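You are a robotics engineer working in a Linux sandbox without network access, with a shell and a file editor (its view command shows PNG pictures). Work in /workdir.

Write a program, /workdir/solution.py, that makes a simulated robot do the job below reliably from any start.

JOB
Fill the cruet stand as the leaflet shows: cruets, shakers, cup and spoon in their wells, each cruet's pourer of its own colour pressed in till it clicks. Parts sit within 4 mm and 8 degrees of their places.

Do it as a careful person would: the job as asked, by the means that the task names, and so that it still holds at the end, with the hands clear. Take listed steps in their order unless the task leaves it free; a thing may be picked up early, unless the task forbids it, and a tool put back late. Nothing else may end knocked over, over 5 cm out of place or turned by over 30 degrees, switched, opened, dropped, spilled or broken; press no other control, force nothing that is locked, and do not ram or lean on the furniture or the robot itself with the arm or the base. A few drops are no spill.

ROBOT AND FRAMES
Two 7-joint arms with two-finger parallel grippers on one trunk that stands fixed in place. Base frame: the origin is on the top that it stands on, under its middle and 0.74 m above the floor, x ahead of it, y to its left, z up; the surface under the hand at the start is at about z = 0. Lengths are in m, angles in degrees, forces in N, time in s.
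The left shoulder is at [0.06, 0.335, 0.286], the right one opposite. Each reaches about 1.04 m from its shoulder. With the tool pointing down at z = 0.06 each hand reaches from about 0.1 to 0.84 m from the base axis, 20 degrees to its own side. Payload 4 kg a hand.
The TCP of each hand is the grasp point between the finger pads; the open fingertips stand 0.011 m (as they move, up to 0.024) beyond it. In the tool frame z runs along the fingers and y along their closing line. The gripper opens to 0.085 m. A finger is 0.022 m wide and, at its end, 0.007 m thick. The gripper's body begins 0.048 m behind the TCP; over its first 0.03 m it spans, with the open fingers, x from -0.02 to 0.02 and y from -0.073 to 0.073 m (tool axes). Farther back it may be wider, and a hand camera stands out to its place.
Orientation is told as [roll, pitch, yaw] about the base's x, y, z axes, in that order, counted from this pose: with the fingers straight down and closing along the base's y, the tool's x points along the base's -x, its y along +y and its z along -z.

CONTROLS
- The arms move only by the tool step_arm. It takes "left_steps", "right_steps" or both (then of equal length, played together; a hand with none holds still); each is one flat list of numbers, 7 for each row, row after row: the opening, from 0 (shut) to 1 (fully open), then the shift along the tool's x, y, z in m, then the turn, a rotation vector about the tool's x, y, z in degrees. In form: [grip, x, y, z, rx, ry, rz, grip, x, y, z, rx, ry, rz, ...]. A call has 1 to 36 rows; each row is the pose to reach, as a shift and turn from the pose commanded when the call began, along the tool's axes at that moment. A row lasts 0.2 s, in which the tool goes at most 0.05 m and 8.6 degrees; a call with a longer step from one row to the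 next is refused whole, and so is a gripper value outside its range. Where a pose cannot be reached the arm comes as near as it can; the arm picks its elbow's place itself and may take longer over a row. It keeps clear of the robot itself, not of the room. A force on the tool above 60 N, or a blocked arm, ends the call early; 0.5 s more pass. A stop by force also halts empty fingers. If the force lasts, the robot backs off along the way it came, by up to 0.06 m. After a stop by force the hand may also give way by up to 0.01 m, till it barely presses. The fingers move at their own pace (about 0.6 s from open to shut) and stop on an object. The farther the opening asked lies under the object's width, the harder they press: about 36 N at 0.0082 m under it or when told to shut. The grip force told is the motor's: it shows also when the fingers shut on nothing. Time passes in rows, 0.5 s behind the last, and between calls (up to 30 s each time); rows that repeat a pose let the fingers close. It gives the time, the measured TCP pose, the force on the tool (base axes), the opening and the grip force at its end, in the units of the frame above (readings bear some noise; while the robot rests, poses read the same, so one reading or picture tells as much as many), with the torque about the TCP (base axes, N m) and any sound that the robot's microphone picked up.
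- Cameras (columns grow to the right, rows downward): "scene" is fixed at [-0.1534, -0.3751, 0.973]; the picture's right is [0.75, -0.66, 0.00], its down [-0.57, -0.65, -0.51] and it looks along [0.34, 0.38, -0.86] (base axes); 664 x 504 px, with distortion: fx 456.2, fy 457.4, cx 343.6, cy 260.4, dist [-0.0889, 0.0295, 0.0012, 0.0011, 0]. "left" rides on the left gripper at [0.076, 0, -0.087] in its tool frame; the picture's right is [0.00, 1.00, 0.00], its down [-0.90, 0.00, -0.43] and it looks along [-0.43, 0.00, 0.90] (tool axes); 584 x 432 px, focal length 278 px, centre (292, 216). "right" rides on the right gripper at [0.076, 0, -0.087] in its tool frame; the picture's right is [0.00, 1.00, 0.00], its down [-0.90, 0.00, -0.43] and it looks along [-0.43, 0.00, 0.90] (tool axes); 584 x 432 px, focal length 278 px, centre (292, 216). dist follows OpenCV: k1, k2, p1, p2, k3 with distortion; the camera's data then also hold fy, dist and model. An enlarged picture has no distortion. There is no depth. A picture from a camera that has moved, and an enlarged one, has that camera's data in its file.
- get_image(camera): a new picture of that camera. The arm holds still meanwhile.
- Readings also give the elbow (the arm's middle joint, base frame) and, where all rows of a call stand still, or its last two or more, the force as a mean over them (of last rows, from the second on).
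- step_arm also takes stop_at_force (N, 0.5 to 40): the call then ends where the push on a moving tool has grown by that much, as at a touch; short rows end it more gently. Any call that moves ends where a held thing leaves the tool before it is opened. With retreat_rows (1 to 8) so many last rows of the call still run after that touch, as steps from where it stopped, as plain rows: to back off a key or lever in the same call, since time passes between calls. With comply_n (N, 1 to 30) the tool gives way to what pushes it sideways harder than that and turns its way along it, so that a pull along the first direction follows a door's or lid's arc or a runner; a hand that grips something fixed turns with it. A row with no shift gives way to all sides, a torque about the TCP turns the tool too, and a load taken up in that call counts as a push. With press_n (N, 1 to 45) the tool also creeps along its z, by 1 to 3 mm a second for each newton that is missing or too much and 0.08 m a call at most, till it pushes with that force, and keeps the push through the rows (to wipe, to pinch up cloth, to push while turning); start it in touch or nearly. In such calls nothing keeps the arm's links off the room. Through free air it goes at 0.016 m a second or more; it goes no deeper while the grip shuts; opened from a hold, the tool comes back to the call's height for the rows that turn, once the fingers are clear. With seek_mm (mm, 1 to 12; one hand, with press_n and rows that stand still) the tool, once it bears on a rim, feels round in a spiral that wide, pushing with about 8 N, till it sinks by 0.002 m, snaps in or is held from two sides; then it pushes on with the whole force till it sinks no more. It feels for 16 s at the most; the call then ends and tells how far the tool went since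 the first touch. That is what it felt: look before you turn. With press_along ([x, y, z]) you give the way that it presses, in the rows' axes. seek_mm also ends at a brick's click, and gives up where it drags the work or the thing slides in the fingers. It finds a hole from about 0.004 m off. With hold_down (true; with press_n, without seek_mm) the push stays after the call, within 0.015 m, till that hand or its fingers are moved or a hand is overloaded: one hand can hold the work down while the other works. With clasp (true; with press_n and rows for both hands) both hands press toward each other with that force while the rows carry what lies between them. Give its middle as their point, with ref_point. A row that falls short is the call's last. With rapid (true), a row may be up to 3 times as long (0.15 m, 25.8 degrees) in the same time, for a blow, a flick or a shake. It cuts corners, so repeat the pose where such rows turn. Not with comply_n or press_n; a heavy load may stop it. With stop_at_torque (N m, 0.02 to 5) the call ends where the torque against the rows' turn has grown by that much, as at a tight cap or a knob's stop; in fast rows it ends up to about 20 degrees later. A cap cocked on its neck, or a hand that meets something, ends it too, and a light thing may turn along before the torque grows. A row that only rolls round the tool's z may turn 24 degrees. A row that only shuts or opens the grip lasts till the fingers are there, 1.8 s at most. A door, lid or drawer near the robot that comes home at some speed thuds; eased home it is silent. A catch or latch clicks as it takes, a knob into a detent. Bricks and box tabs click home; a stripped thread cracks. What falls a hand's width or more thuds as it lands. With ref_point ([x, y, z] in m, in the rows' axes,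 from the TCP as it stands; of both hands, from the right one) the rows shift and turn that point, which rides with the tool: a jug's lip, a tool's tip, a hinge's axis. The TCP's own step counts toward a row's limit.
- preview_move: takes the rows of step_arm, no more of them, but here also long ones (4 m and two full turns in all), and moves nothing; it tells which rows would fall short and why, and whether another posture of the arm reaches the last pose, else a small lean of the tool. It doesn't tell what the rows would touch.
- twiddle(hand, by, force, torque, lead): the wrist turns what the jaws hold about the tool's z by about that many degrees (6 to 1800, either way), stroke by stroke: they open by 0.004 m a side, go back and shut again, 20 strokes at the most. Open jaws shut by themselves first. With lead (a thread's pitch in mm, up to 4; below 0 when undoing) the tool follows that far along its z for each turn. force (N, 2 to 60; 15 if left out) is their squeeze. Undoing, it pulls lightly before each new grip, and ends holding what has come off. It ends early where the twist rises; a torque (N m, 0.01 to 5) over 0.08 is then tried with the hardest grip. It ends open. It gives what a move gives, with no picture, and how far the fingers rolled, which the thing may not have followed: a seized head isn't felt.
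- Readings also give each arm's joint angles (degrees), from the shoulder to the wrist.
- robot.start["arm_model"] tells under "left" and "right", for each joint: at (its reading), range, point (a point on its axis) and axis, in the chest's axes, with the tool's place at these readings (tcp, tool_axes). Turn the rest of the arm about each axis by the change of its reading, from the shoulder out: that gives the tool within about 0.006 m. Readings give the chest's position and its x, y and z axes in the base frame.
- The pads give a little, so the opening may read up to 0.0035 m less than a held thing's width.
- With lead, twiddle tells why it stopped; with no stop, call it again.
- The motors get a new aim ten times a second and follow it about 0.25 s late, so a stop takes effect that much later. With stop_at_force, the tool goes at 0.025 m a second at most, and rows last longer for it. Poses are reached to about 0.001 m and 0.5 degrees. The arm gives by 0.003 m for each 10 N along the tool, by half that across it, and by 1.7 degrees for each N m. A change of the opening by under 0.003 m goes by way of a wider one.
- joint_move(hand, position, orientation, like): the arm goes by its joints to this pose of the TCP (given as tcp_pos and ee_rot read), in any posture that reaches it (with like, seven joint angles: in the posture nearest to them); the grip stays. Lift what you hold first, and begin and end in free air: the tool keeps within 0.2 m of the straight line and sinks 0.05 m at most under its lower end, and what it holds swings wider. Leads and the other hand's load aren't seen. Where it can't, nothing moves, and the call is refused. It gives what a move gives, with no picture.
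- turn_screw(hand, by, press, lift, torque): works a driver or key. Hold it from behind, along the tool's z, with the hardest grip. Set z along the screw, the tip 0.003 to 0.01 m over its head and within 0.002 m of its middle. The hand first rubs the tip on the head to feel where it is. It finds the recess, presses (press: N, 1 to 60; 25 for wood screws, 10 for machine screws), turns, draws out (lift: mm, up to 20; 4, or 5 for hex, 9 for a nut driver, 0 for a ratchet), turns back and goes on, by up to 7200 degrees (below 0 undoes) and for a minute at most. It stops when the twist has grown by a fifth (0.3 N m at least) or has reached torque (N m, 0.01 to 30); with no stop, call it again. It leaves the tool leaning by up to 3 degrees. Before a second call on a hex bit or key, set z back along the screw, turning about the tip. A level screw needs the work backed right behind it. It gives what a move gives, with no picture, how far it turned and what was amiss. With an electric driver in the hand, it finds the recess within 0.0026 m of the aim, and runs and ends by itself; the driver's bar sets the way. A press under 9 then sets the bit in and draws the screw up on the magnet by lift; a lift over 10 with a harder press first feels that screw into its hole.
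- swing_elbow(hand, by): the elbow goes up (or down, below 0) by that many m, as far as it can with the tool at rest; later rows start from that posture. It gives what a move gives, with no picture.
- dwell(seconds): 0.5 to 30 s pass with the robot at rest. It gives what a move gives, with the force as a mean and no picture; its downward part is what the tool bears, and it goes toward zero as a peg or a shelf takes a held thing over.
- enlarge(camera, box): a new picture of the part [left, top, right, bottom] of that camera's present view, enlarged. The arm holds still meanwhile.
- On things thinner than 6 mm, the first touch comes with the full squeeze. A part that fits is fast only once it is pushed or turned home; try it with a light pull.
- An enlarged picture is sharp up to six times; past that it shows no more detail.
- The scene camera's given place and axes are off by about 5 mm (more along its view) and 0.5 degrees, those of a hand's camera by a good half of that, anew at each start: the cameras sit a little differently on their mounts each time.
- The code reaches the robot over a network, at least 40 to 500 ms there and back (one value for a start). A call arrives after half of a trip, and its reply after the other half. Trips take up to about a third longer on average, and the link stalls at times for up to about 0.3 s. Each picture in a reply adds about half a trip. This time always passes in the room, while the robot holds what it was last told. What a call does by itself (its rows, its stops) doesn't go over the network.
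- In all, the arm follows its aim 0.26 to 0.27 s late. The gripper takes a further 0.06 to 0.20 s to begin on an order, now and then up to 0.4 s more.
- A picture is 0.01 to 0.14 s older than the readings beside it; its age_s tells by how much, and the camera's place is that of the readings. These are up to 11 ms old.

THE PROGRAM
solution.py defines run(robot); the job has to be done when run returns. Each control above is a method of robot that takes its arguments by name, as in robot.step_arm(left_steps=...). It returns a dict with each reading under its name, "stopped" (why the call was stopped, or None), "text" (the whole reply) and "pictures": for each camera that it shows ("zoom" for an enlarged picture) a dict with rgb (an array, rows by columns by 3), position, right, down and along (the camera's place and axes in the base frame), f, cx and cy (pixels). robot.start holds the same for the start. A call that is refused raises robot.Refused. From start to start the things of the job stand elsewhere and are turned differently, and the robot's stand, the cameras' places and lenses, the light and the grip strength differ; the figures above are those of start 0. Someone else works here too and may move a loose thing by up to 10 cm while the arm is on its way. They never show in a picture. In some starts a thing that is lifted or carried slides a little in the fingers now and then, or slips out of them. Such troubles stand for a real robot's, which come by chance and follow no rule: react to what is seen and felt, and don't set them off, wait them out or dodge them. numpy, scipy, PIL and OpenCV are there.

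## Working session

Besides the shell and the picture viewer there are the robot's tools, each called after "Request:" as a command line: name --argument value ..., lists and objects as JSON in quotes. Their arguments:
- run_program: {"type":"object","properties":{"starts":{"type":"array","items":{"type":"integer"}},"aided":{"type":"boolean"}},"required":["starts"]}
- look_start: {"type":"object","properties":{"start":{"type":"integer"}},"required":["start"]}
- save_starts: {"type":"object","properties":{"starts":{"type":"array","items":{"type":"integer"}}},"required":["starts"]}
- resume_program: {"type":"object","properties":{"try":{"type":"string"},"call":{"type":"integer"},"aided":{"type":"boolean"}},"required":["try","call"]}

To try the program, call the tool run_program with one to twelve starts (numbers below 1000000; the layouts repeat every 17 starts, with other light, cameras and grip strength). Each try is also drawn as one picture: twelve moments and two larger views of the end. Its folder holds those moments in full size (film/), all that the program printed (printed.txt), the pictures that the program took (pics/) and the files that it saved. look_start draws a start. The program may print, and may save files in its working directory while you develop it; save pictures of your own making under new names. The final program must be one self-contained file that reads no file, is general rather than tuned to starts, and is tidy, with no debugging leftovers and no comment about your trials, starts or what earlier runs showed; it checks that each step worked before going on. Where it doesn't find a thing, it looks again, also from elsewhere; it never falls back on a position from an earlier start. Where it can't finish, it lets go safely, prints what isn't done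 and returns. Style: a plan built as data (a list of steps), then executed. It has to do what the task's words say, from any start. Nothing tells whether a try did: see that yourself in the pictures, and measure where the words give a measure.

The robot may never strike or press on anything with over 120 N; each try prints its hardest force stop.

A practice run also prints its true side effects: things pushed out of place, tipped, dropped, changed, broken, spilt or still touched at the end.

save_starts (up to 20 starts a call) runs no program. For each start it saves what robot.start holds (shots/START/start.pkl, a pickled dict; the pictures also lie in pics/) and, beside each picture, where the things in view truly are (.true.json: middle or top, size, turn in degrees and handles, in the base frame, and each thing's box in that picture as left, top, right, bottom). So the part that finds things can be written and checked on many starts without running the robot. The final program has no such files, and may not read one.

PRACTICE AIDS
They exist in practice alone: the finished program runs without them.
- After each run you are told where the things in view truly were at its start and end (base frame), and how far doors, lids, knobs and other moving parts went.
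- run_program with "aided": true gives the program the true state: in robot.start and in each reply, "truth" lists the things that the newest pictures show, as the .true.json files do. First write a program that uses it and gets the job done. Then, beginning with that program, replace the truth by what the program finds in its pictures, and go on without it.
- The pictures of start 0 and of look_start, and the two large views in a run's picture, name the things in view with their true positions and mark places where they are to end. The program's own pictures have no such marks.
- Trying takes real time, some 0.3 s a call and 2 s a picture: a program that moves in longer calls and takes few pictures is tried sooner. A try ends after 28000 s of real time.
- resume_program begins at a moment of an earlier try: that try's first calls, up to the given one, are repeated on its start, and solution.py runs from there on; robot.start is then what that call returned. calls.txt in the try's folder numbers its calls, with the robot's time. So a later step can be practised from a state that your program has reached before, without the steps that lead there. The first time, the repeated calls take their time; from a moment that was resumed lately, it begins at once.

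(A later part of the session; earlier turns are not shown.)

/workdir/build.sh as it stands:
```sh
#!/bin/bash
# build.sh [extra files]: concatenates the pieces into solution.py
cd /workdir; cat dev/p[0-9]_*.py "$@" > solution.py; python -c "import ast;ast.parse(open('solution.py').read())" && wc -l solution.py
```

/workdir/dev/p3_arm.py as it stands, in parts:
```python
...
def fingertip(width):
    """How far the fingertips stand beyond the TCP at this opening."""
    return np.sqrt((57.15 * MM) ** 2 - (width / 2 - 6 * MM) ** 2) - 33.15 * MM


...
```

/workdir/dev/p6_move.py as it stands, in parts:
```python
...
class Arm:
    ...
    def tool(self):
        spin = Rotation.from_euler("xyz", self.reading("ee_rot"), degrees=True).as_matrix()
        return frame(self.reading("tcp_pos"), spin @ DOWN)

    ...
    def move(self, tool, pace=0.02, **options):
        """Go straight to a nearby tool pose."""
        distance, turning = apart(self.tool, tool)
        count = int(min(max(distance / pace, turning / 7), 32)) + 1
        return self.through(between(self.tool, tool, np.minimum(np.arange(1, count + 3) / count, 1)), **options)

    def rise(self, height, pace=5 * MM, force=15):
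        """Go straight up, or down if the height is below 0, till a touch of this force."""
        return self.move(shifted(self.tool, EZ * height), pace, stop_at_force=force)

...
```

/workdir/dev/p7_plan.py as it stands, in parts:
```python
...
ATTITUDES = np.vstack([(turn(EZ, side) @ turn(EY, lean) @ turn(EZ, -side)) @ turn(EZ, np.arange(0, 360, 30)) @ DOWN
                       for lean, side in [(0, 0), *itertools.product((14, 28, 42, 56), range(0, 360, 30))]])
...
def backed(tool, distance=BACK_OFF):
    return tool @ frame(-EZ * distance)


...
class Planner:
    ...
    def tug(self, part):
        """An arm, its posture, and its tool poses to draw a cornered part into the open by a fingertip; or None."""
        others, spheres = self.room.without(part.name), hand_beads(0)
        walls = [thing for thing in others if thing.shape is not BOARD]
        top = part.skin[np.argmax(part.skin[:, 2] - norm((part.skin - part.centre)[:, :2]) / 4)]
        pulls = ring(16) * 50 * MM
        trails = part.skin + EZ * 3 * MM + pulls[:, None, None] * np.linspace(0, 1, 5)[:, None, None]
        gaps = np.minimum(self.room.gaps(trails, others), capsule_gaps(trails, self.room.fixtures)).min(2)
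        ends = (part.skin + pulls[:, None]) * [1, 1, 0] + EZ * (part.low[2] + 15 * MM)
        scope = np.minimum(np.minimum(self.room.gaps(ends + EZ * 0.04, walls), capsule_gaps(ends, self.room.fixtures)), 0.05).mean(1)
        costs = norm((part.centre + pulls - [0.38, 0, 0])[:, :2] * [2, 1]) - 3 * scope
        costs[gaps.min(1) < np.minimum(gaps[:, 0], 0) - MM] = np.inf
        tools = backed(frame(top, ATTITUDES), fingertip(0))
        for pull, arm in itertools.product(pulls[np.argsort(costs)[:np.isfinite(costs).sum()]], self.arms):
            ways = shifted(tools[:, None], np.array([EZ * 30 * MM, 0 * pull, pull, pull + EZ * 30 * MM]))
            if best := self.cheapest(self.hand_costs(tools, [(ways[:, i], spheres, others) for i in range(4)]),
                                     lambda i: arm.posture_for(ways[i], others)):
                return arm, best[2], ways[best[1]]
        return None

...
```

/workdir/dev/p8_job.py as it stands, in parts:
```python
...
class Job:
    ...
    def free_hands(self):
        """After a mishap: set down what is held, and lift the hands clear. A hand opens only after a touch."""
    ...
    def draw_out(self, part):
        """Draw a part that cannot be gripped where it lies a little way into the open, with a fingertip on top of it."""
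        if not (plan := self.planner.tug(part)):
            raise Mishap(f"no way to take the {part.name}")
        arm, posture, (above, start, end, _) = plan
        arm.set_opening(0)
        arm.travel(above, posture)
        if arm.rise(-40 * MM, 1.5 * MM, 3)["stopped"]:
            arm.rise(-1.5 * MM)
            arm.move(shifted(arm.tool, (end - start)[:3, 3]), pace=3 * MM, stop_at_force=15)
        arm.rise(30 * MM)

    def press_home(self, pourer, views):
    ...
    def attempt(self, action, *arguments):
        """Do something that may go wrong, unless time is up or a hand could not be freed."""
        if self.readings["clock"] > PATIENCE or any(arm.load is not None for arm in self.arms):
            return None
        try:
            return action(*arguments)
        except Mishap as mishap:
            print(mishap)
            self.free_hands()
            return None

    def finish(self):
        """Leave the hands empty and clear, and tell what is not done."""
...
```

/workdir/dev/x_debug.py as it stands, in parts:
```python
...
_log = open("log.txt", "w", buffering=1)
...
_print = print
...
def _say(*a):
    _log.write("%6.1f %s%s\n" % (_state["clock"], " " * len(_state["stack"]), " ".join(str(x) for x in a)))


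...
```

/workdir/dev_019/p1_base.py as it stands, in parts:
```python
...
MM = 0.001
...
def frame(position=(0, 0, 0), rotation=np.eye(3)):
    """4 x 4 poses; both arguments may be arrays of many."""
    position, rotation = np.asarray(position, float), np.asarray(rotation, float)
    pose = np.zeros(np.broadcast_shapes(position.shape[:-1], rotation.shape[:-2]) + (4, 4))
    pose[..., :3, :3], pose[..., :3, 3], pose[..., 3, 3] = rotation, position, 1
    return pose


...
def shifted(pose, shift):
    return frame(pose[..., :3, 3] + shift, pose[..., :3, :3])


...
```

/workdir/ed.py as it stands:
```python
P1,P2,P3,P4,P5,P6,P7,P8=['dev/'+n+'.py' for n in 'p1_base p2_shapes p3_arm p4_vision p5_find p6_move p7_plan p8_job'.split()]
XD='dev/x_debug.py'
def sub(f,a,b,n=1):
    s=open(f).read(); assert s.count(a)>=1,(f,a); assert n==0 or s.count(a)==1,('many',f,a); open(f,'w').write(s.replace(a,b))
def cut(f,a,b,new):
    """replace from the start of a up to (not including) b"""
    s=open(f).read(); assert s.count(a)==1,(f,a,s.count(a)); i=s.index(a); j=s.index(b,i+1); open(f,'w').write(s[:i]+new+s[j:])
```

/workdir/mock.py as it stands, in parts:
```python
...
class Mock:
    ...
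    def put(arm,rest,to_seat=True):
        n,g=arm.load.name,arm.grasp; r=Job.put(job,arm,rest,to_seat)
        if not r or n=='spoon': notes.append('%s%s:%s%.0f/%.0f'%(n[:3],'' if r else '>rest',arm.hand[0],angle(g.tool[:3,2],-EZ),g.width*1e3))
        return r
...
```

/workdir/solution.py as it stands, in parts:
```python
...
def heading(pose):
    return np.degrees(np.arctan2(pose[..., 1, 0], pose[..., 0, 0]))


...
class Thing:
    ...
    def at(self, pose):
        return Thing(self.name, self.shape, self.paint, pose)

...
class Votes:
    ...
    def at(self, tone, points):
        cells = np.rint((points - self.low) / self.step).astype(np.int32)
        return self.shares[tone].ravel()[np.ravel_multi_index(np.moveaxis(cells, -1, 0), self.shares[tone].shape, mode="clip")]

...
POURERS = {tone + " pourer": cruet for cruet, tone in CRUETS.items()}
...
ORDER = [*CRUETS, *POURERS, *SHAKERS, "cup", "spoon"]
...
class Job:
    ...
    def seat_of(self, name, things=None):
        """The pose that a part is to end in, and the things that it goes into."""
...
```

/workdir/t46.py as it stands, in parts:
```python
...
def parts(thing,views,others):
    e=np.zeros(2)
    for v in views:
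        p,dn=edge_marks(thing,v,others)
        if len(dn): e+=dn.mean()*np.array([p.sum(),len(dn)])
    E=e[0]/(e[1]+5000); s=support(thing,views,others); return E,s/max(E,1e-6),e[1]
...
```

```bash
cd /workdir && cat dev/x_debug.py; cat dev/p1_base.py | head -40; cat tmp/m1.sh; cat t49.py
```

```text
# ================================================================ development logging (not part of the final program)
import functools, pickle, time, traceback
_log = open("log.txt", "w", buffering=1)
_state = dict(clock=0, truth={}, stack=[], views=0, job=None)
_dump = open("views.pkl", "wb")
_TRUE = {"cup": "steel mixing cup", "spoon": "steel tablespoon", "stand": "cruet stand"}
np.set_printoptions(precision=1, suppress=True, linewidth=200)
_print = print
PATIENCE, _CAP = 2400, 2800


def _say(*a):
    _log.write("%6.1f %s%s\n" % (_state["clock"], " " * len(_state["stack"]), " ".join(str(x) for x in a)))


def print(*a):
    _say("PRINT", *a)
    seen = _state.setdefault("printed", set())
    if str(a[0]) not in seen and (len(seen) < 7 or str(a[0]).startswith(("Not", "The"))):
        _print("%.0fs" % _state["clock"], *(str(x)[:110] for x in a))
    seen.add(str(a[0]))


def _err(thing):
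    t = _state["truth"].get(_TRUE.get(thing.name, thing.name))
    if t is None or thing.pose is None:
        return ""
    tilt = angle(thing.pose[:3, 2], EZ)
    if thing.shape is SPOON:
        tilt = angle(-thing.pose[:3, 1], EZ)
    return " err%s tilt %.0f/%s yaw %.0f/%s" % ((thing.centre - t["centre"]) * 1e3, tilt, t["tilt"], heading(thing.pose), t["yaw"])


def _show(x):
    if isinstance(x, Thing):
        return x.name if x.pose is None else "%s@%s%s" % (x.name, np.round(x.centre * 1e3), _err(x))
    if isinstance(x, Pick):
        return "Pick(%s c%.1f slant%.0f w%.0f z%.0f rest%s)" % (x.arm.hand, x.cost, angle(x.grasp.tool[:3, 2], -EZ), x.grasp.width * 1e3, x.grasp.tool[2, 3] * 1e3, "RELAY" if x.relayed else None if x.rest is None else np.round(x.rest[:3, 3] * 1e3))
    if isinstance(x, Place):
        return "Place(c%.1f %s yaw%.0f)" % (x.cost, np.round(x.goal[:3, 3] * 1e3), heading(x.goal))
    if isinstance(x, Arm):
        return x.hand
    if isinstance(x, View):
        return "v%d" % x.number
    if isinstance(x, (list, tuple)):
        if len(x) > 4 and isinstance(x[0], (str, View)):
            return "[%s..%s]" % (_show(x[0]), _show(x[-1]))
        return "[" + ",".join(_show(y) for y in x) + "]"
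    if isinstance(x, np.ndarray) and x.shape == (4, 4):
        return "P%s" % np.round(x[:3, 3] * 1e3)
    if isinstance(x, (float, np.floating)):
        return "%.2f" % x
    return str(x)[:40] if isinstance(x, (str, bool, np.bool_, int, type(None))) else "."


def _wrap(cls, name, enter=True, after=None):
    inner = getattr(cls, name)

    @functools.wraps(inner)
    def outer(self, *a, **k):
        if enter:
            _say(">", name, *map(_show, a))
        _state["stack"].append(name)
        t0 = time.process_time()
        try:
            r = inner(self, *a, **k)
        finally:
            _state["stack"].pop()
        more = after(self, r, *a) if after else ""
        if r is not None or more or not enter:
            _say("<", name, _show(a[0]) if a and not enter else "", "=", _show(r), more, "cpu%.0f" % (time.process_time() - t0))
        return r
    setattr(cls, name, outer)


def _record(kind, **data):
    pickle.dump(dict(kind=kind, clock=_state["clock"], stack=list(_state["stack"]), **data), _dump)
    _dump.flush()


def _snapshot(job):
    return dict(things={n: t.pose for n, t in job.things.items()}, seated=set(job.seated), bounds=job.room.bounds.copy(),
                loads={a.hand: (a.load.name, a.load.pose) for a in job.arms if a.load is not None}, truth=dict(_state["truth"]),
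                readings={k: v for k, v in job.arms[0].readings.items() if k.startswith(HANDS)})


class _Spy:
    def __init__(self, robot):
        self.robot, self.start, self.Refused = robot, robot.start, robot.Refused

    def __getattr__(self, name):
        def call(**k):
            if _state["clock"] > _CAP:
                raise RuntimeError("cap")
            try:
                r = getattr(self.robot, name)(**k)
            except self.Refused as e:
                _say("REFUSED", name, str(e)[:100], np.round(k.get("like", [])), "from", [np.round(a.posture) for a in _state["job"].arms if a.hand == k.get("hand")])
                raise
            _state["clock"] = r.get("clock", _state["clock"])
            _state["truth"].update({t["name"]: t for t in r.get("truth") or []})
            _state["calls"] = _state.get("calls", 0) + 1
            if name in ("get_image", "enlarge"):
                _state["picture"] = r["pictures"]["zoom" if name == "enlarge" else k["camera"]]
            h = k.get("hand") or ("left" if "left_steps" in k else "right")
            opts = {a: b for a, b in k.items() if a in ("stop_at_force", "press_n", "seek_mm")}
            if name == "joint_move":
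                _state["swings"] = _state.get("swings", 0) + 1
            if opts or r.get("stopped") or r.get("heard"):
                _say("call", _state["calls"], name, opts, np.array(r[h + "_tcp_pos"]) * 1e3, "F", r[h + "_ft_force"], "w%.1f" % (r[h + "_width"] * 1e3),
                     "heard:%s" % r["heard"] if r.get("heard") else "", ("STOP " + ("touch" if "changed by as much" in r["stopped"] else r["stopped"][:160])) if r.get("stopped") else "")
            return r
        return call


_picture, _balance = Arm.picture, Lens.balance


def _picture2(self, *a, **k):
    view = _picture(self, *a, **k)
    view.number = _state["views"]
    _state["views"] += 1
    p = dict(_state["picture"])
    p["rgb"] = cv2.imencode(".png", np.asarray(p["rgb"], np.uint8))[1].tobytes()
    _record("view", number=view.number, picture=p, hand=self.hand, tool=view.tool, body=view.body, mount=self.lens.mount, stretch=self.lens.stretch,
            balance=getattr(self.lens, "balanced", None), call=_state["calls"], **_snapshot(_state["job"]))
    return view


def _balance2(self, wood, doubt=1.0):
    self.balanced = wood, doubt
    _balance(self, wood, doubt)


Arm.picture, Lens.balance = _picture2, _balance2
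_support, _polish, _find_part = support, polish, find_part


def support(thing, views, others):
    s = _support(thing, views, others)
    if _state["stack"] and _state["stack"][-1] in ("grip", "sitting", "check_stand") and not _state.get("quiet"):
        _say("support", _show(thing), _show(views), "%.2f" % s)
    _state["best"] = max(_state.get("best", 0), s)
    return s


def _quiet(f):
    def g(*a, **k):
        outer, _state["quiet"] = _state.get("quiet"), True
        r = f(*a, **k)
        _state["quiet"] = outer
        if not outer:
            _say(f.__name__, _show(a[1]), _show(r))
        return r
    return g


polish, find_part, find_furniture, labelled, calibrated = map(_quiet, (polish, find_part, find_furniture, labelled, calibrated))
_measure = Job.measure_load


def _measure2(self, arm):
    before, _state["best"] = arm.held, 0
    r = _measure(self, arm)
    _say("load v%d best %.2f moved %s %.1fdeg w%.1f" % (_state["views"] - 1, _state["best"], (arm.held.centre - before.centre) * 1e3, apart(before.pose, arm.held.pose)[1], arm.width * 1e3), _show(arm.held), "" if r else "NOWATCH")
    return r


Job.measure_load = _measure2
for _n in ("survey", "make_room", "seat", "face_labels", "inspect", "finish", "bring", "adjust", "draw_out", "turn_label", "grip", "hand_over", "press_home", "put", "lower", "let_go", "set_aside", "clear_round", "overview", "calibrate", "free_hands", "look"):
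    _wrap(Job, _n)
for _n in ("sitting", "straighten", "check_stand", "choose_place", "measure_load", "refresh", "find_label", "close_on"):
    _wrap(Job, _n, False)
_wrap(Job, "search", True, lambda s, r, names, *_: "\n        ".join([""] + [_show(s.things[n]) if n in s.things else n + " MISSING" for n in names]))
_wrap(Job, "read_labels", True, lambda s, r, *a: " ".join("%s %.1f/%.0f" % (n[:3], e, wrap(_state["truth"][n]["yaw"] - _state["truth"]["cruet stand"]["yaw"]) if _state["truth"] else 0) for n, e in s.label_errors.items()))
_wrap(Planner, "way", False)
_wrap(Router, "search", False)
_run, _init = run, Job.__init__


def _init2(self, robot):
    _init(self, robot)
    _state["job"] = self


Job.__init__ = _init2


def run(robot):
    try:
        _run(_Spy(robot))
    except Exception:
        _log.write(traceback.format_exc())
        _print(traceback.format_exc()[-500:])
    job, T = _state["job"], _state["truth"]
    _record("end", **_snapshot(job))
    if "cruet stand" in T:
        stand, bad = flat(*T["cruet stand"]["centre"][:2], T["cruet stand"]["yaw"]), []
        things = {"stand": job.furniture[0].at(stand)}
        for n in ORDER:
            things[n] = job.parts[n].at(job.seat_of(n, things)[0])
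            t = T.get(_TRUE.get(n, n))
            if t:
                e, yaw = norm(things[n].centre - t["centre"]) * 1e3, wrap(t["yaw"] - T["cruet stand"]["yaw"])
                _say("FINAL", n, "%.1f" % e, t["tilt"], yaw)
                if e > 3 or n in CRUETS and abs(yaw) > 5 or n != "spoon" and t["tilt"] > 4:
                    bad.append("%s %.0fmm t%s y%.0f" % (n, e, t["tilt"], yaw))
        _print("truth:", bad or "all good", "cpu %.0f views %d" % (time.process_time(), _state["views"]))
"""Fill the cruet stand as its leaflet shows."""
import collections
import contextlib
import copy
import itertools
import warnings

import cv2
import numpy as np
from scipy import ndimage
from scipy.spatial import ConvexHull
from scipy.spatial.transform import Rotation

warnings.filterwarnings("ignore", "Gimbal lock")
MM = 0.001
EX, EY, EZ = np.eye(3)
SKEW = np.cross(np.eye(3)[:, None], np.eye(3)).transpose(0, 2, 1)


# ---------------------------------------------------------------- poses

def norm(v):
    return np.sqrt(np.einsum("...i,...i", v, v))


def unit(v):
    v = np.asarray(v, float)
    return v / (norm(v)[..., None] + 1e-12)


def turn(axis, degrees):
    """Rotation matrices about one axis, for one angle or an array of them."""
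    k = SKEW @ unit(axis)
    a = np.radians(degrees)[..., None, None]
    return np.eye(3) + np.sin(a) * k + (1 - np.cos(a)) * (k @ k)


def from_vector(v):
    return Rotation.from_rotvec(v).as_matrix()

export OMP_NUM_THREADS=1
(timeout 560 python -u $1 0 1 2 3 4 5 6 7 8 > tmp/o1.txt 2>&1 &  timeout 560 python -u $1 9 10 11 12 13 14 15 16 > tmp/o2.txt 2>&1; wait); cat tmp/o1.txt tmp/o2.txt | cut -c1-${W:-200}
import sys; sys.argv=[sys.argv[0],'0']+sys.argv[1:]
from t47 import *
r=sum((pickle.load(open('tmp/cov%s.pkl'%s,'rb')) for s in sys.argv[2:3]),[]); res=[]
for x in sorted([x for x in r if x['cost'] is None],key=lambda x:x['c'][0]):
    job=setup(x['i'],x['name']); g=job.things[x['name']]=job.parts[x['name']].at(x['pose']); job.room.bounds[1,0]=max(job.room.bounds[1,0],g.high[0]); s='?'; t=time.time()
    for k in range(4):
        if job.planner.way(g,*job.seat_of(g.name)): s='ok%d'%k; break
        if not (p:=job.planner.tug(g)): s='notug%d'%k; break
        g=job.things[g.name]=g.at(shifted(g.pose,(p[2][2]-p[2][1])[:3,3]))
    res.append('%s%s:%s'%(x['name'].split()[-1][:3],np.round(x['c'][:2]*1e3).astype(int).tolist(),s))
print(sum(':ok' in a for a in res),len(res),' '.join(a for a in res if ':ok' not in a))
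```

```bash
cd /workdir && cat dev/p6_move.py
```

```text
# ---------------------------------------------------------------- moving

class Mishap(Exception):
    """Something went otherwise than planned; the step may be tried again."""


class Refusal(Mishap):
    """The robot would not do what it was told, and has not moved."""


class NoWay(Mishap):
    """An arm cannot get where it should."""


Grasp = collections.namedtuple("Grasp", "tool width cost")


class Room:
    """What is known of the walls and of the things on the table."""

    def __init__(self):
        self.things, self.fixtures = {}, TRUNK
        self.bounds = np.array([[0.0, -0.435], [0.68, 0.8]])
        self.unseen_height = 0.27

    def admit(self, body):
        """Take in an arm as it stands at first: its foot stays there, and no wall is where it is."""
        self.fixtures = np.vstack([self.fixtures, body[:1]])
        self.bounds[0, 1] = min(self.bounds[0, 1], (body[:, [1, 4]] - body[:, 6:]).min())
        self.bounds[1, 0] = max(self.bounds[1, 0], (body[:, [0, 3]] + body[:, 6:]).max())

    def without(self, *names):
        return [thing for name, thing in self.things.items() if name not in names]

    def wall_gaps(self, points):
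        return np.minimum(points[..., 1] - self.bounds[0, 1], self.bounds[1, 0] - points[..., 0])

    def gaps(self, points, things, most=0.07):
        """Distance to the things, to the walls, and to whatever may lie beyond the table's left end."""
        next_table = beyond(self.bounds[1, 1] - points[..., 1], points[..., 2] - 0.09)
        return np.minimum.reduce([clearance(points, things, most), self.wall_gaps(points), next_table])

    def around(self, place, reach):
        return np.clip(place[:2] + np.array([[-reach], [reach]]), self.bounds[0] + 5 * MM, self.bounds[1] + [20 * MM, -5 * MM])

    def hand_gaps(self, tools, spheres, things):
        """For each tool pose, the least clearance of these spheres of the tool's frame."""
        points = carry(tools, spheres[:, :3])
        gaps = np.minimum(self.gaps(points, things), points[..., 2] - self.unseen_height)
        if points[..., 0].min() < 0.2:
            gaps = np.minimum(gaps, capsule_gaps(points, self.fixtures) - 9 * MM)
        return (gaps - spheres[:, 3]).min(-1)


def capsule_gaps(points, capsules):
    """Distance from points (..., n, 3) to the nearest of some capsules (..., k, 7)."""
    starts, spans = capsules[..., :3], capsules[..., 3:6] - capsules[..., :3]
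    lengths = np.sum(spans ** 2, -1)[..., None, :]
    along = points @ np.swapaxes(spans, -1, -2) - np.sum(starts * spans, -1)[..., None, :]
    squares = (norm(points)[..., None] ** 2 - 2 * points @ np.swapaxes(starts, -1, -2) + norm(starts)[..., None, :] ** 2)
    shares = np.clip(along / lengths, 0, 1)
    return (np.sqrt(np.abs(squares - shares * (2 * along - shares * lengths))) - capsules[..., None, :, 6]).min(-1)


class Arm:
    """One arm with its gripper and camera: what it can reach, and its moves."""
    BULK_BEADS = beads(BULK)
    STAND_OFF = np.array([0, 0, 0, 0, 0, 0, 25]) * MM

    def __init__(self, robot, hand, readings, room):
        self.robot, self.hand, self.readings, self.room = robot, hand, readings, room
        self.kinematics = Kinematics(robot.start, hand)
        self.lens = Lens(robot.start["pictures"][hand], self.tool)
        self.random = np.random.default_rng(0)
        self.opening, self.load, self.sounds, self.partner = FULL_OPENING, None, [], None
        self.parking = self.parked_body = None
        self.dead_ends = self.bumps = np.zeros((0, 7))
        room.admit(self.body())

    def reading(self, name):
        return np.array(self.readings[f"{self.hand}_{name}"], float)

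    @property
    def tool(self):
        spin = Rotation.from_euler("xyz", self.reading("ee_rot"), degrees=True).as_matrix()
        return frame(self.reading("tcp_pos"), spin @ DOWN)

    @property
    def posture(self):
        return self.reading("joint angles")

    @property
    def width(self):
        return float(np.clip(self.reading("width"), 0, FULL_OPENING))

    @property
    def held(self):
        """The load, which is kept in the tool's frame, where it now is."""
        return self.load.at(self.tool @ self.load.pose)

    @property
    def grasp(self):
        return Grasp(inverse(self.load.pose), self.width, 0)

    @property
    def parked(self):
        return bool(apart(self.tool, self.parking[0])[0] < 0.02)

    def body(self, q=None, hand=BULK):
        """Capsules round the arm and its hand."""
        tool = self.tool if q is None else self.kinematics.forward(q)[2]
        return np.vstack([self.kinematics.capsules(self.posture if q is None else q), placed(tool, hand)])

    def load_capsules(self):
        if self.load is None:
            return np.zeros((0, 7))
        skin = self.load.shape.skin
        return placed(self.held.pose, np.array([[0, 0, 0, 0, 0, skin[:, 2].max(), norm(skin[:, :2]).max()]]))

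    def obstacle(self):
        """What the other arm has to keep clear of: an empty hand is parked first, one with a load stays."""
        return self.parked_body if self.load is None else np.vstack([self.body(), self.load_capsules()]) + self.STAND_OFF

    def spheres(self):
        """The hand and its load."""
        hand = hand_beads(self.width)
        return hand if self.load is None else np.vstack([hand, np.pad(self.load.skin, ((0, 0), (0, 1)))])

    def link_gaps(self, joints, tools, things, partner_body):
        """For each skeleton, the room that the arm has to spare against the things, the walls and the robot."""
        links = (joints[:, 1:4, None] + np.diff(joints, axis=1)[:, 1:, None] * np.linspace(0, 1, 8)[:, None]).reshape(-1, 24, 3)
        radii = np.repeat(Kinematics.LINK_RADII[1:], 8)
        margins = np.repeat([20 * MM, 20 * MM, 6 * MM], 8)
        room = np.minimum(self.room.gaps(links, things, 0.12), self.room.wall_gaps(links) - 22 * MM) - radii - margins
        points, radii = np.hstack([links, carry(tools, self.BULK_BEADS[:, :3])]), np.append(radii, self.BULK_BEADS[:, 3])
        upper_arm = np.concatenate([joints[:, 1:2], joints[:, 2:3], np.full((len(joints), 1, 1), radii[0])], -1)
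        return np.minimum.reduce([room[:, 2:].min(1), joints[:, 2, 0] - ELBOW_REAR, tools[:, 0, 3] - HAND_REAR,
                                  (capsule_gaps(points, partner_body[1:]) - radii).min(1) - 25 * MM,
                                  (capsule_gaps(points[:, 15:], upper_arm) - radii[15:]).min(1) - 20 * MM,
                                  (capsule_gaps(links, self.room.fixtures) - radii[:24])[:, 3:].min(1) - 12 * MM])

    def posture_for(self, tools, things, near=None, partner_body=None):
        """The cost and the best posture in which to begin a short way through these tool poses, or None."""
        kinematics = self.kinematics
        if not kinematics.may_reach(np.array(tools)).all():
            return None
        partner_body = self.partner.obstacle() if partner_body is None else partner_body
        first = q = kinematics.postures(tools[0])
        costs = np.abs(q - (self.posture if near is None else near)).max(1, initial=0) / 70
        costs += 8 * np.sum(np.abs(q[:, None] - np.vstack([self.dead_ends, self.bumps])).max(2) < 40, 1)
        for i, tool in enumerate(tools):
            if not len(q):
                return None
            q, before = kinematics.follow(q, tool, 2) if i else q, q
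            joints, poses = kinematics.skeleton(q)
            slack, gaps = kinematics.slack(q), self.link_gaps(joints, poses, things, partner_body)
            costs = costs + (np.maximum(22 - slack, 0) / 8 + np.maximum(0.035 - gaps, 0) / 0.02
                             + 4 * (0.71 - joints[:, 2, 2])) / len(tools)
            turning = apart(tools[i - 1], tool)[1] if i else 0
            good = (slack > 4) & (gaps > 0) & (np.abs(q - before).max(1) < 30 + turning)
            first, q, costs = first[good], q[good], costs[good]
        return (costs.min(), first[costs.argmin()]) if len(q) else None

    def order(self, control, **arguments):
        try:
            reply = getattr(self.robot, control)(**arguments)
        except self.robot.Refused as refusal:
            raise Refusal(f"{control} was refused: {refusal}") from None
        self.readings.update(reply)
        self.sounds.append(reply.get("heard"))
        if self.load is not None and self.width < 3 * MM:
            lost, self.load = self.held, None
            self.room.things[lost.name] = lost.at(shifted(lost.pose, -EZ * lost.low[2]))
            self.order("dwell", seconds=3)
            raise Mishap(f"the {lost.name} slipped out of the fingers")
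        return reply

    def travel(self, tool, posture):
        """Go to a tool pose in free air by the joints, with the other arm out of the way."""
        if tool is not self.parking[0] and self.partner.load is None:
            self.partner.park()
        for stride, direct in ((45, True), (20, True), (20, False), (12, False)):
            if not (way := Router(self, posture).way(direct)):
                break
            stops = [q for a, b in itertools.pairwise(way) for q in steps(a, b, stride)[1:]]
            with contextlib.suppress(Refusal):
                for q in stops[:-1]:
                    self.swing(self.kinematics.forward(q)[2], q)
                self.swing(tool, posture)
                self.order("dwell", seconds=0.5)
                return
        self.dead_ends = np.vstack([self.dead_ends, posture])
        raise NoWay(f"the {self.hand} arm finds no way")

    def swing(self, tool, posture, may_return=True):
        """One move by the joints; an arm that meets something goes back to where it began."""
        angles, before = Rotation.from_matrix(tool[:3, :3] @ DOWN).as_euler("xyz", degrees=True), (self.tool, self.posture)
        reply = self.order("joint_move", hand=self.hand, position=tool[:3, 3].tolist(),
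                           orientation=angles.tolist(), like=posture.tolist())
        if reply["stopped"] and "left the tool" in reply["stopped"]:
            self.swing(tool, posture, may_return)
        elif reply["stopped"] and may_return:
            self.bumps = np.vstack([self.bumps, self.posture])
            self.swing(*before, may_return=False)
            raise Mishap(f"the {self.hand} arm was stopped on its way")

    def rows(self, rows, **options):
        rows = np.column_stack([np.full(len(rows), self.opening / FULL_OPENING), rows])
        return self.order("step_arm", **{f"{self.hand}_steps": rows.ravel().tolist()}, **options)

    def through(self, tools, **options):
        """Go through tool poses that lie close together."""
        moves = inverse(self.tool) @ tools
        return self.rows(np.hstack([moves[:, :3, 3], np.degrees(to_vector(moves[:, :3, :3]))]), **options)

    def move(self, tool, pace=0.02, **options):
        """Go straight to a nearby tool pose."""
        distance, turning = apart(self.tool, tool)
        count = int(min(max(distance / pace, turning / 7), 32)) + 1
        return self.through(between(self.tool, tool, np.minimum(np.arange(1, count + 3) / count, 1)), **options)

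    def rise(self, height, pace=5 * MM, force=15):
        """Go straight up, or down if the height is below 0, till a touch of this force."""
        return self.move(shifted(self.tool, EZ * height), pace, stop_at_force=force)

    def arrive(self, tool):
        """Go straight to a nearby tool pose in free air, closely."""
        for _ in range(3):
            distance, turning = apart(self.tool, tool)
            if distance < 0.35 * MM and turning < 0.25:
                return
            self.move(tool)
        if apart(self.tool, tool)[0] > 3 * MM:
            raise Mishap(f"the {self.hand} arm falls short")

    def set_opening(self, width):
        self.opening = min(width, FULL_OPENING)
        if abs(self.opening - self.width) > 2 * MM:
            self.rows(np.zeros((1, 6)))
            self.order("dwell", seconds=0.5)

    def park(self):
        if not self.parked:
            self.travel(*self.parking)

    def picture(self, of=None, spare=1.35):
        """A view through the hand's camera; enlarged round some points, if they are given."""
        body = np.vstack([TRUNK, self.partner.body(hand=hand_capsules(self.partner.width)),
                          self.kinematics.capsules(self.posture)[:3], placed(self.tool, hand_capsules(self.width)[:-2])])
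        if of is None:
            body = np.vstack([body, self.load_capsules(), self.partner.load_capsules()])
            return View(self.robot.get_image(camera=self.hand)["pictures"][self.hand], self.lens, self.tool, body)
        eye = (self.tool @ self.lens.mount)[:3, 3]
        body = body[capsule_gaps(eye[None], body[:, None])[:, 0] < norm(of - eye).max()]
        pixels = self.lens.pixels(self.tool, of)
        size = self.lens.size * np.clip(spare * np.max(np.ptp(pixels, axis=0) / self.lens.size), 0.2, 1)
        corner = np.clip((pixels.min(0) + pixels.max(0) - size) / 2, 0, self.lens.size - size)
        box = np.rint(np.append(corner, corner + size)).astype(int).tolist()
        return View(self.robot.enlarge(camera=self.hand, box=box)["pictures"]["zoom"], self.lens, self.tool, body)


def steps(a, b, stride):
    return np.linspace(a, b, int(np.abs(b - a).max() / stride) + 2)


class Router:
    """Finds postures from an arm's present one to a goal, such that the joints may go straight between them."""
    MARGIN = 18 * MM

    def __init__(self, arm, goal):
        self.arm, self.kinematics, self.ends = arm, arm.kinematics, np.array([arm.posture, goal])
        self.spheres, self.things = arm.spheres(), arm.room.without()
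        self.partner_body = np.vstack([arm.partner.body(), arm.partner.load_capsules()])
        self.ceiling = 0.66 if arm.load is None else 0.38
        self.tight = np.minimum(self.spare(self.ends), 0) - 2 * MM

    def spare(self, q):
        joints, tools = self.kinematics.skeleton(q)
        return np.stack([self.arm.room.hand_gaps(tools, self.spheres, self.things) - self.MARGIN,
                         self.arm.link_gaps(joints, tools, self.things, self.partner_body),
                         self.ceiling - tools[:, 2, 3],
                         (self.kinematics.slack(q) - 3) * MM,
                         (np.abs(q[:, None] - self.arm.bumps).max(2).min(1, initial=99) - 12) * MM], 1)

    def free(self, q):
        """Which postures have room; near an end that has little, little will do."""
        gone = np.abs(q[:, None] - self.ends).max(2)[..., None]
        return (self.spare(q) > np.minimum(self.tight + 0.2 * MM * gone, 0).min(1)).all(1)

    def clear(self, *way):
        q = np.vstack([steps(a, b, 2) for a, b in itertools.pairwise(way)])
        return all(self.free(q[i::4]).all() for i in range(min(4, len(q))))

    def drawn(self, q, places, heights):
        """These postures with the hand drawn over some places, and the lowest of hand and load to some heights."""
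        for _ in range(4):
            tools = self.kinematics.forward(q)[2]
            lows = (carry(tools, self.spheres[:, :3])[..., 2] - self.spheres[:, 3]).min(-1)
            lacks = np.column_stack([places - tools[:, :2, 3], heights - lows])
            q = self.kinematics.follow(q, shifted(tools, lacks / np.maximum(norm(lacks) / 0.12, 1)[:, None]), 2)
        return q

    def plain_ways(self):
        """Ways up, across and down, the best first: a load stays as low as it can, an empty hand goes straight."""
        tools = self.kinematics.forward(self.ends)[2]
        lows = (carry(tools, self.spheres[:, :3])[..., 2] - self.spheres[:, 3]).min(-1)
        fine, bulges = int(np.ptp(self.ends, axis=0).max() / 30) + 3, (0, 0.12, -0.1)
        if self.arm.load is None:
            choices = itertools.product((2, fine), (0.15, 0.2, 0.26, 0.32, 0.09, 0), bulges)
        else:
            choices = itertools.product([fine], (0.04, 0.065, 0.09, 0.125, 0.16, 0.2, 0.24, 0), bulges)
        for count, height, bulge in choices:
            if count > 2 or not bulge:
                places = np.linspace(*tools[:, :2, 3], count) + np.sin(np.linspace(0, np.pi, count))[:, None] * [bulge, 0]
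                across = self.drawn(np.linspace(*self.ends, count), places, np.linspace(*np.maximum(lows, height), count))
                yield [self.ends[0], *across, self.ends[1]]

    def way(self, direct):
        """A way, or None."""
        if not (way := next((way for way in self.plain_ways() if direct and self.clear(*way)), None)):
            way = self.search()
            for _ in range(50 if way else 0):
                i, j = sorted(self.arm.random.choice(len(way), 2, replace=False))
                if j > i + 1 and self.clear(way[i], way[j]):
                    del way[i + 1:j]
        return way and [way[0], *(q for q in way[1:-1] if np.abs(q - self.ends).max(1).min() > 0.5), way[-1]]

    def grow(self, tree, aim, reach):
        """Extend a tree of ways from its nearest end towards a posture; the new way, if it got anywhere."""
        way = tree[norm(np.array([way[-1] for way in tree]) - aim).argmin()]
        q = steps(way[-1], aim, 2)[1:reach]
        if count := np.append(self.free(q), False).argmin():
            tree.append(way + [q[count - 1]])
        return tree[-1] if count else None

    def search(self):
        """Grow random trees from both ends till they meet."""
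        random, trees = self.arm.random, [[[end]] for end in self.ends]
        for attempt in range(900):
            side = attempt % 2
            if random.random() < 0.4:
                aim = trees[side][random.integers(len(trees[side]))][-1] + random.normal(0, 12, 7)
            else:
                aim = np.average(self.ends, 0, random.random(2)) + random.normal(0, min(12 + attempt / 6, 55), 7)
            place = self.kinematics.forward(aim)[2][:2, 3]
            aim = self.drawn(aim[None], np.clip(place, [0.15, -0.4], [0.55, 0.5]), random.uniform(0.04, self.ceiling - 0.15))
            if first := self.grow(trees[side], aim[0], 20):
                second = self.grow(trees[1 - side], first[-1], 60)
                if second and np.allclose(first[-1], second[-1]):
                    return (first + second[-2::-1])[::-1 if side else 1]
        return None
```

```bash
cd /workdir && cat > tmp/e1.py <<'EOF'
from ed import *
sub(P7, '''        tools = backed(frame(top, ATTITUDES), fingertip(0))
        for pull, arm in itertools.product(pulls[np.argsort(costs)[:np.isfinite(costs).sum()]], self.arms):
            ways = shifted''', '''        for pull, behind, arm in itertools.product(pulls[np.argsort(costs)[:np.isfinite(costs).sum()]], (0.4, 0.2, 0), self.arms):
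            tools = backed(frame(top - behind * pull, ATTITUDES), fingertip(0))
            ways = shifted''')
sub(P8, '''a little way into the open, with a fingertip on top of it."""''', '''a little way into the open, with the shut fingers."""''')
sub(P8, '''        if arm.rise(-40 * MM, 1.5 * MM, 3)["stopped"]:
            arm.rise(-1.5 * MM)
            arm.move(shifted(arm.tool, (end - start)[:3, 3]), pace=3 * MM, stop_at_force=15)
        arm.rise(30 * MM)
''', '''        if arm.rise(-42 * MM, 1.5 * MM, 3)["stopped"] and arm.tool[2, 3] > start[2, 3] - 3 * MM:
            arm.rise(-1.5 * MM)
        arm.move(shifted(arm.tool, (end - start)[:3, 3]), pace=3 * MM, stop_at_force=15)
        arm.rise(40 * MM)
''')
sub(P8, '''        except Mishap as mishap:
            print(mishap)
            self.free_hands()
            return None
''', '''        except Exception as trouble:
            print(trouble)
            self.free_hands()
            return None
''')
sub(P8, '''    except Mishap as mishap:
        print(mishap)
    job.finish()''', '''    except Exception as trouble:
        print(trouble)
    job.finish()''')
sub(P8, '''            for _ in range(3):
                with contextlib.suppress(Mishap):
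                    if arm.load is not None:
                        self.put(arm, None, to_seat=False)
''', '''            for _ in range(3):
                with contextlib.suppress(Exception):
                    if arm.load is not None:
                        self.put(arm, None, to_seat=False)
''')
sub(XD, '''def print(*a):
    _say("PRINT", *a)
''', '''class _Cap(BaseException):
    pass


def print(*a):
    _say("PRINT", *a)
    if isinstance(a[0], Exception) and not isinstance(a[0], Mishap):
        _log.write(traceback.format_exc())
        _print("BUG", traceback.format_exc()[-300:])
''')
sub(XD, 'raise RuntimeError("cap")', 'raise _Cap("cap")')
sub(XD, '''    except Exception:
        _log.write(traceback.format_exc())
        _print(traceback.format_exc()[-500:])''', '''    except (Exception, _Cap):
        _log.write(traceback.format_exc())
        _print(traceback.format_exc()[-500:])''')
EOF
python tmp/e1.py 2>&1 || PYTHONPATH=. python tmp/e1.py; ./build.sh dev/x_debug.py; grep -n "print\|except" mock.py | head -20; W=200 bash tmp/m1.sh mock.py
```

```text
2513 solution.py
25:        if a.kinematics.slack(q)<0: print('   LIMIT',a.hand,np.round(q))
60:    dv.print=lambda *a: (notes.append('!'+str(a[0])[:60]), verbose and print(int(R.clock),*a,notes[-4:])); t0=time.time()
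64:    except Mishap as e: notes.append('SURVEY '+str(e))
71:    print(i,'sim%.0f cpu%.0f'%(R.clock,time.time()-t0),'watch %.0f/%.0f'%(np.median(W[:,0]),W[:,0].max()),'' if names is None or set(names)<=job.seated else 'FAIL',' '.join(list(dict.fromkeys(notes))[:14]).replace('!The cruet stand is filled.','OK'),flush=True)
0 sim1316 cpu31 watch 56/70  adj:bal10 adj:lem8 spo>rest:r90/45 spo:r60/14 adj:spo5 OK
1 sim1414 cpu44 watch 59/67  bal>rest:l125/44 adj:bal180 adj:lem15 adj:syr20 spo>rest:r75/14 spo:l30/14 adj:spo5 OK
2 sim1470 cpu24 watch 58/76  adj:oil8 adj:lem27 gre>rest:l90/27 pep>rest:l110/35 spo:l60/45 adj:spo5 OK
3 sim1409 cpu55 watch 55/72  spo>rest:r90/14 adj:oil38 yel>rest:r90/27 spo:r30/14 adj:spo5 OK
4 sim1518 cpu30 watch 54/70  bal>rest:l125/44 adj:bal25 sal>rest:l90/35 spo>rest:r110/14 spo:r52/14 adj:spo5 OK
5 sim1229 cpu26 watch 52/74  adj:syr17 pep>rest:l90/35 spo:r37/14 adj:spo5 OK
6 sim1321 cpu26 watch 54/77  bal>rest:l90/44 oil>rest:l75/44 spo:r60/14 adj:spo5 OK
7 sim1359 cpu26 watch 57/65  sal>rest:r45/35 bal>rest:l90/44 adj:bal7 spo>rest:r90/14 spo:l37/14 adj:spo5 OK
8 sim1159 cpu22 watch 60/72  nowatch:syr adj:syr15 spo:r60/45 adj:spo5 OK
9 sim1213 cpu24 watch 60/68  adj:bal25 pep>rest:l90/35 spo:r30/14 adj:spo5 OK
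10 sim1290 cpu48 watch 54/70  adj:bal12 adj:syr13 spo>rest:r90/14 spo:r37/14 adj:spo5 OK
11 sim1409 cpu33 watch 57/71  lem>rest:l90/44 adj:oil20 adj:syr4 sal>rest:r110/35 spo>rest:r110/14 spo:l37/14 adj:spo5 OK
12 sim1426 cpu43 watch 54/77  spo>rest:l75/14 oil>rest:l90/44 adj:oil9 adj:bal16 adj:lem11 spo:r37/14 adj:spo5 OK
13 sim1294 cpu26 watch 54/68  lem>rest:l90/44 adj:lem20 spo>rest:l90/14 spo:r37/14 adj:spo5 OK
14 sim1411 cpu25 watch 58/75  lem>rest:l90/44 sal>rest:l135/35 spo>rest:r90/14 spo:r45/14 adj:spo5 OK
15 sim1178 cpu26 watch 58/75  adj:lem60 adj:syr6 nowatch:yel spo:l45/14 adj:spo5 OK
16 sim1439 cpu26 watch 50/77  lem>rest:l90/44 adj:lem15 pep>rest:l90/35 spo>rest:r75/14 spo:l45/14 adj:spo5 OK
```

```bash
cd /workdir && cat >> dev/x_debug.py <<'EOF'
    elif "stand" in job.things:
        things = {"stand": job.things["stand"]}
        for n in ORDER:
            things[n] = job.parts[n].at(job.seat_of(n, things)[0])
        _print("seats:", " ".join("%s %.0f,%.0f" % (n[:3], *things[n].centre[:2] * 1e3) for n in things if n not in POURERS), "yaw %.0f cpu %.0f" % (heading(things["stand"].pose), time.process_time()))
EOF
./build.sh dev/x_debug.py && python -c "import ast;ast.parse(open('solution.py').read())" && rm -rf dev_021 && cp -r dev dev_021
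```

```text
2518 solution.py
```

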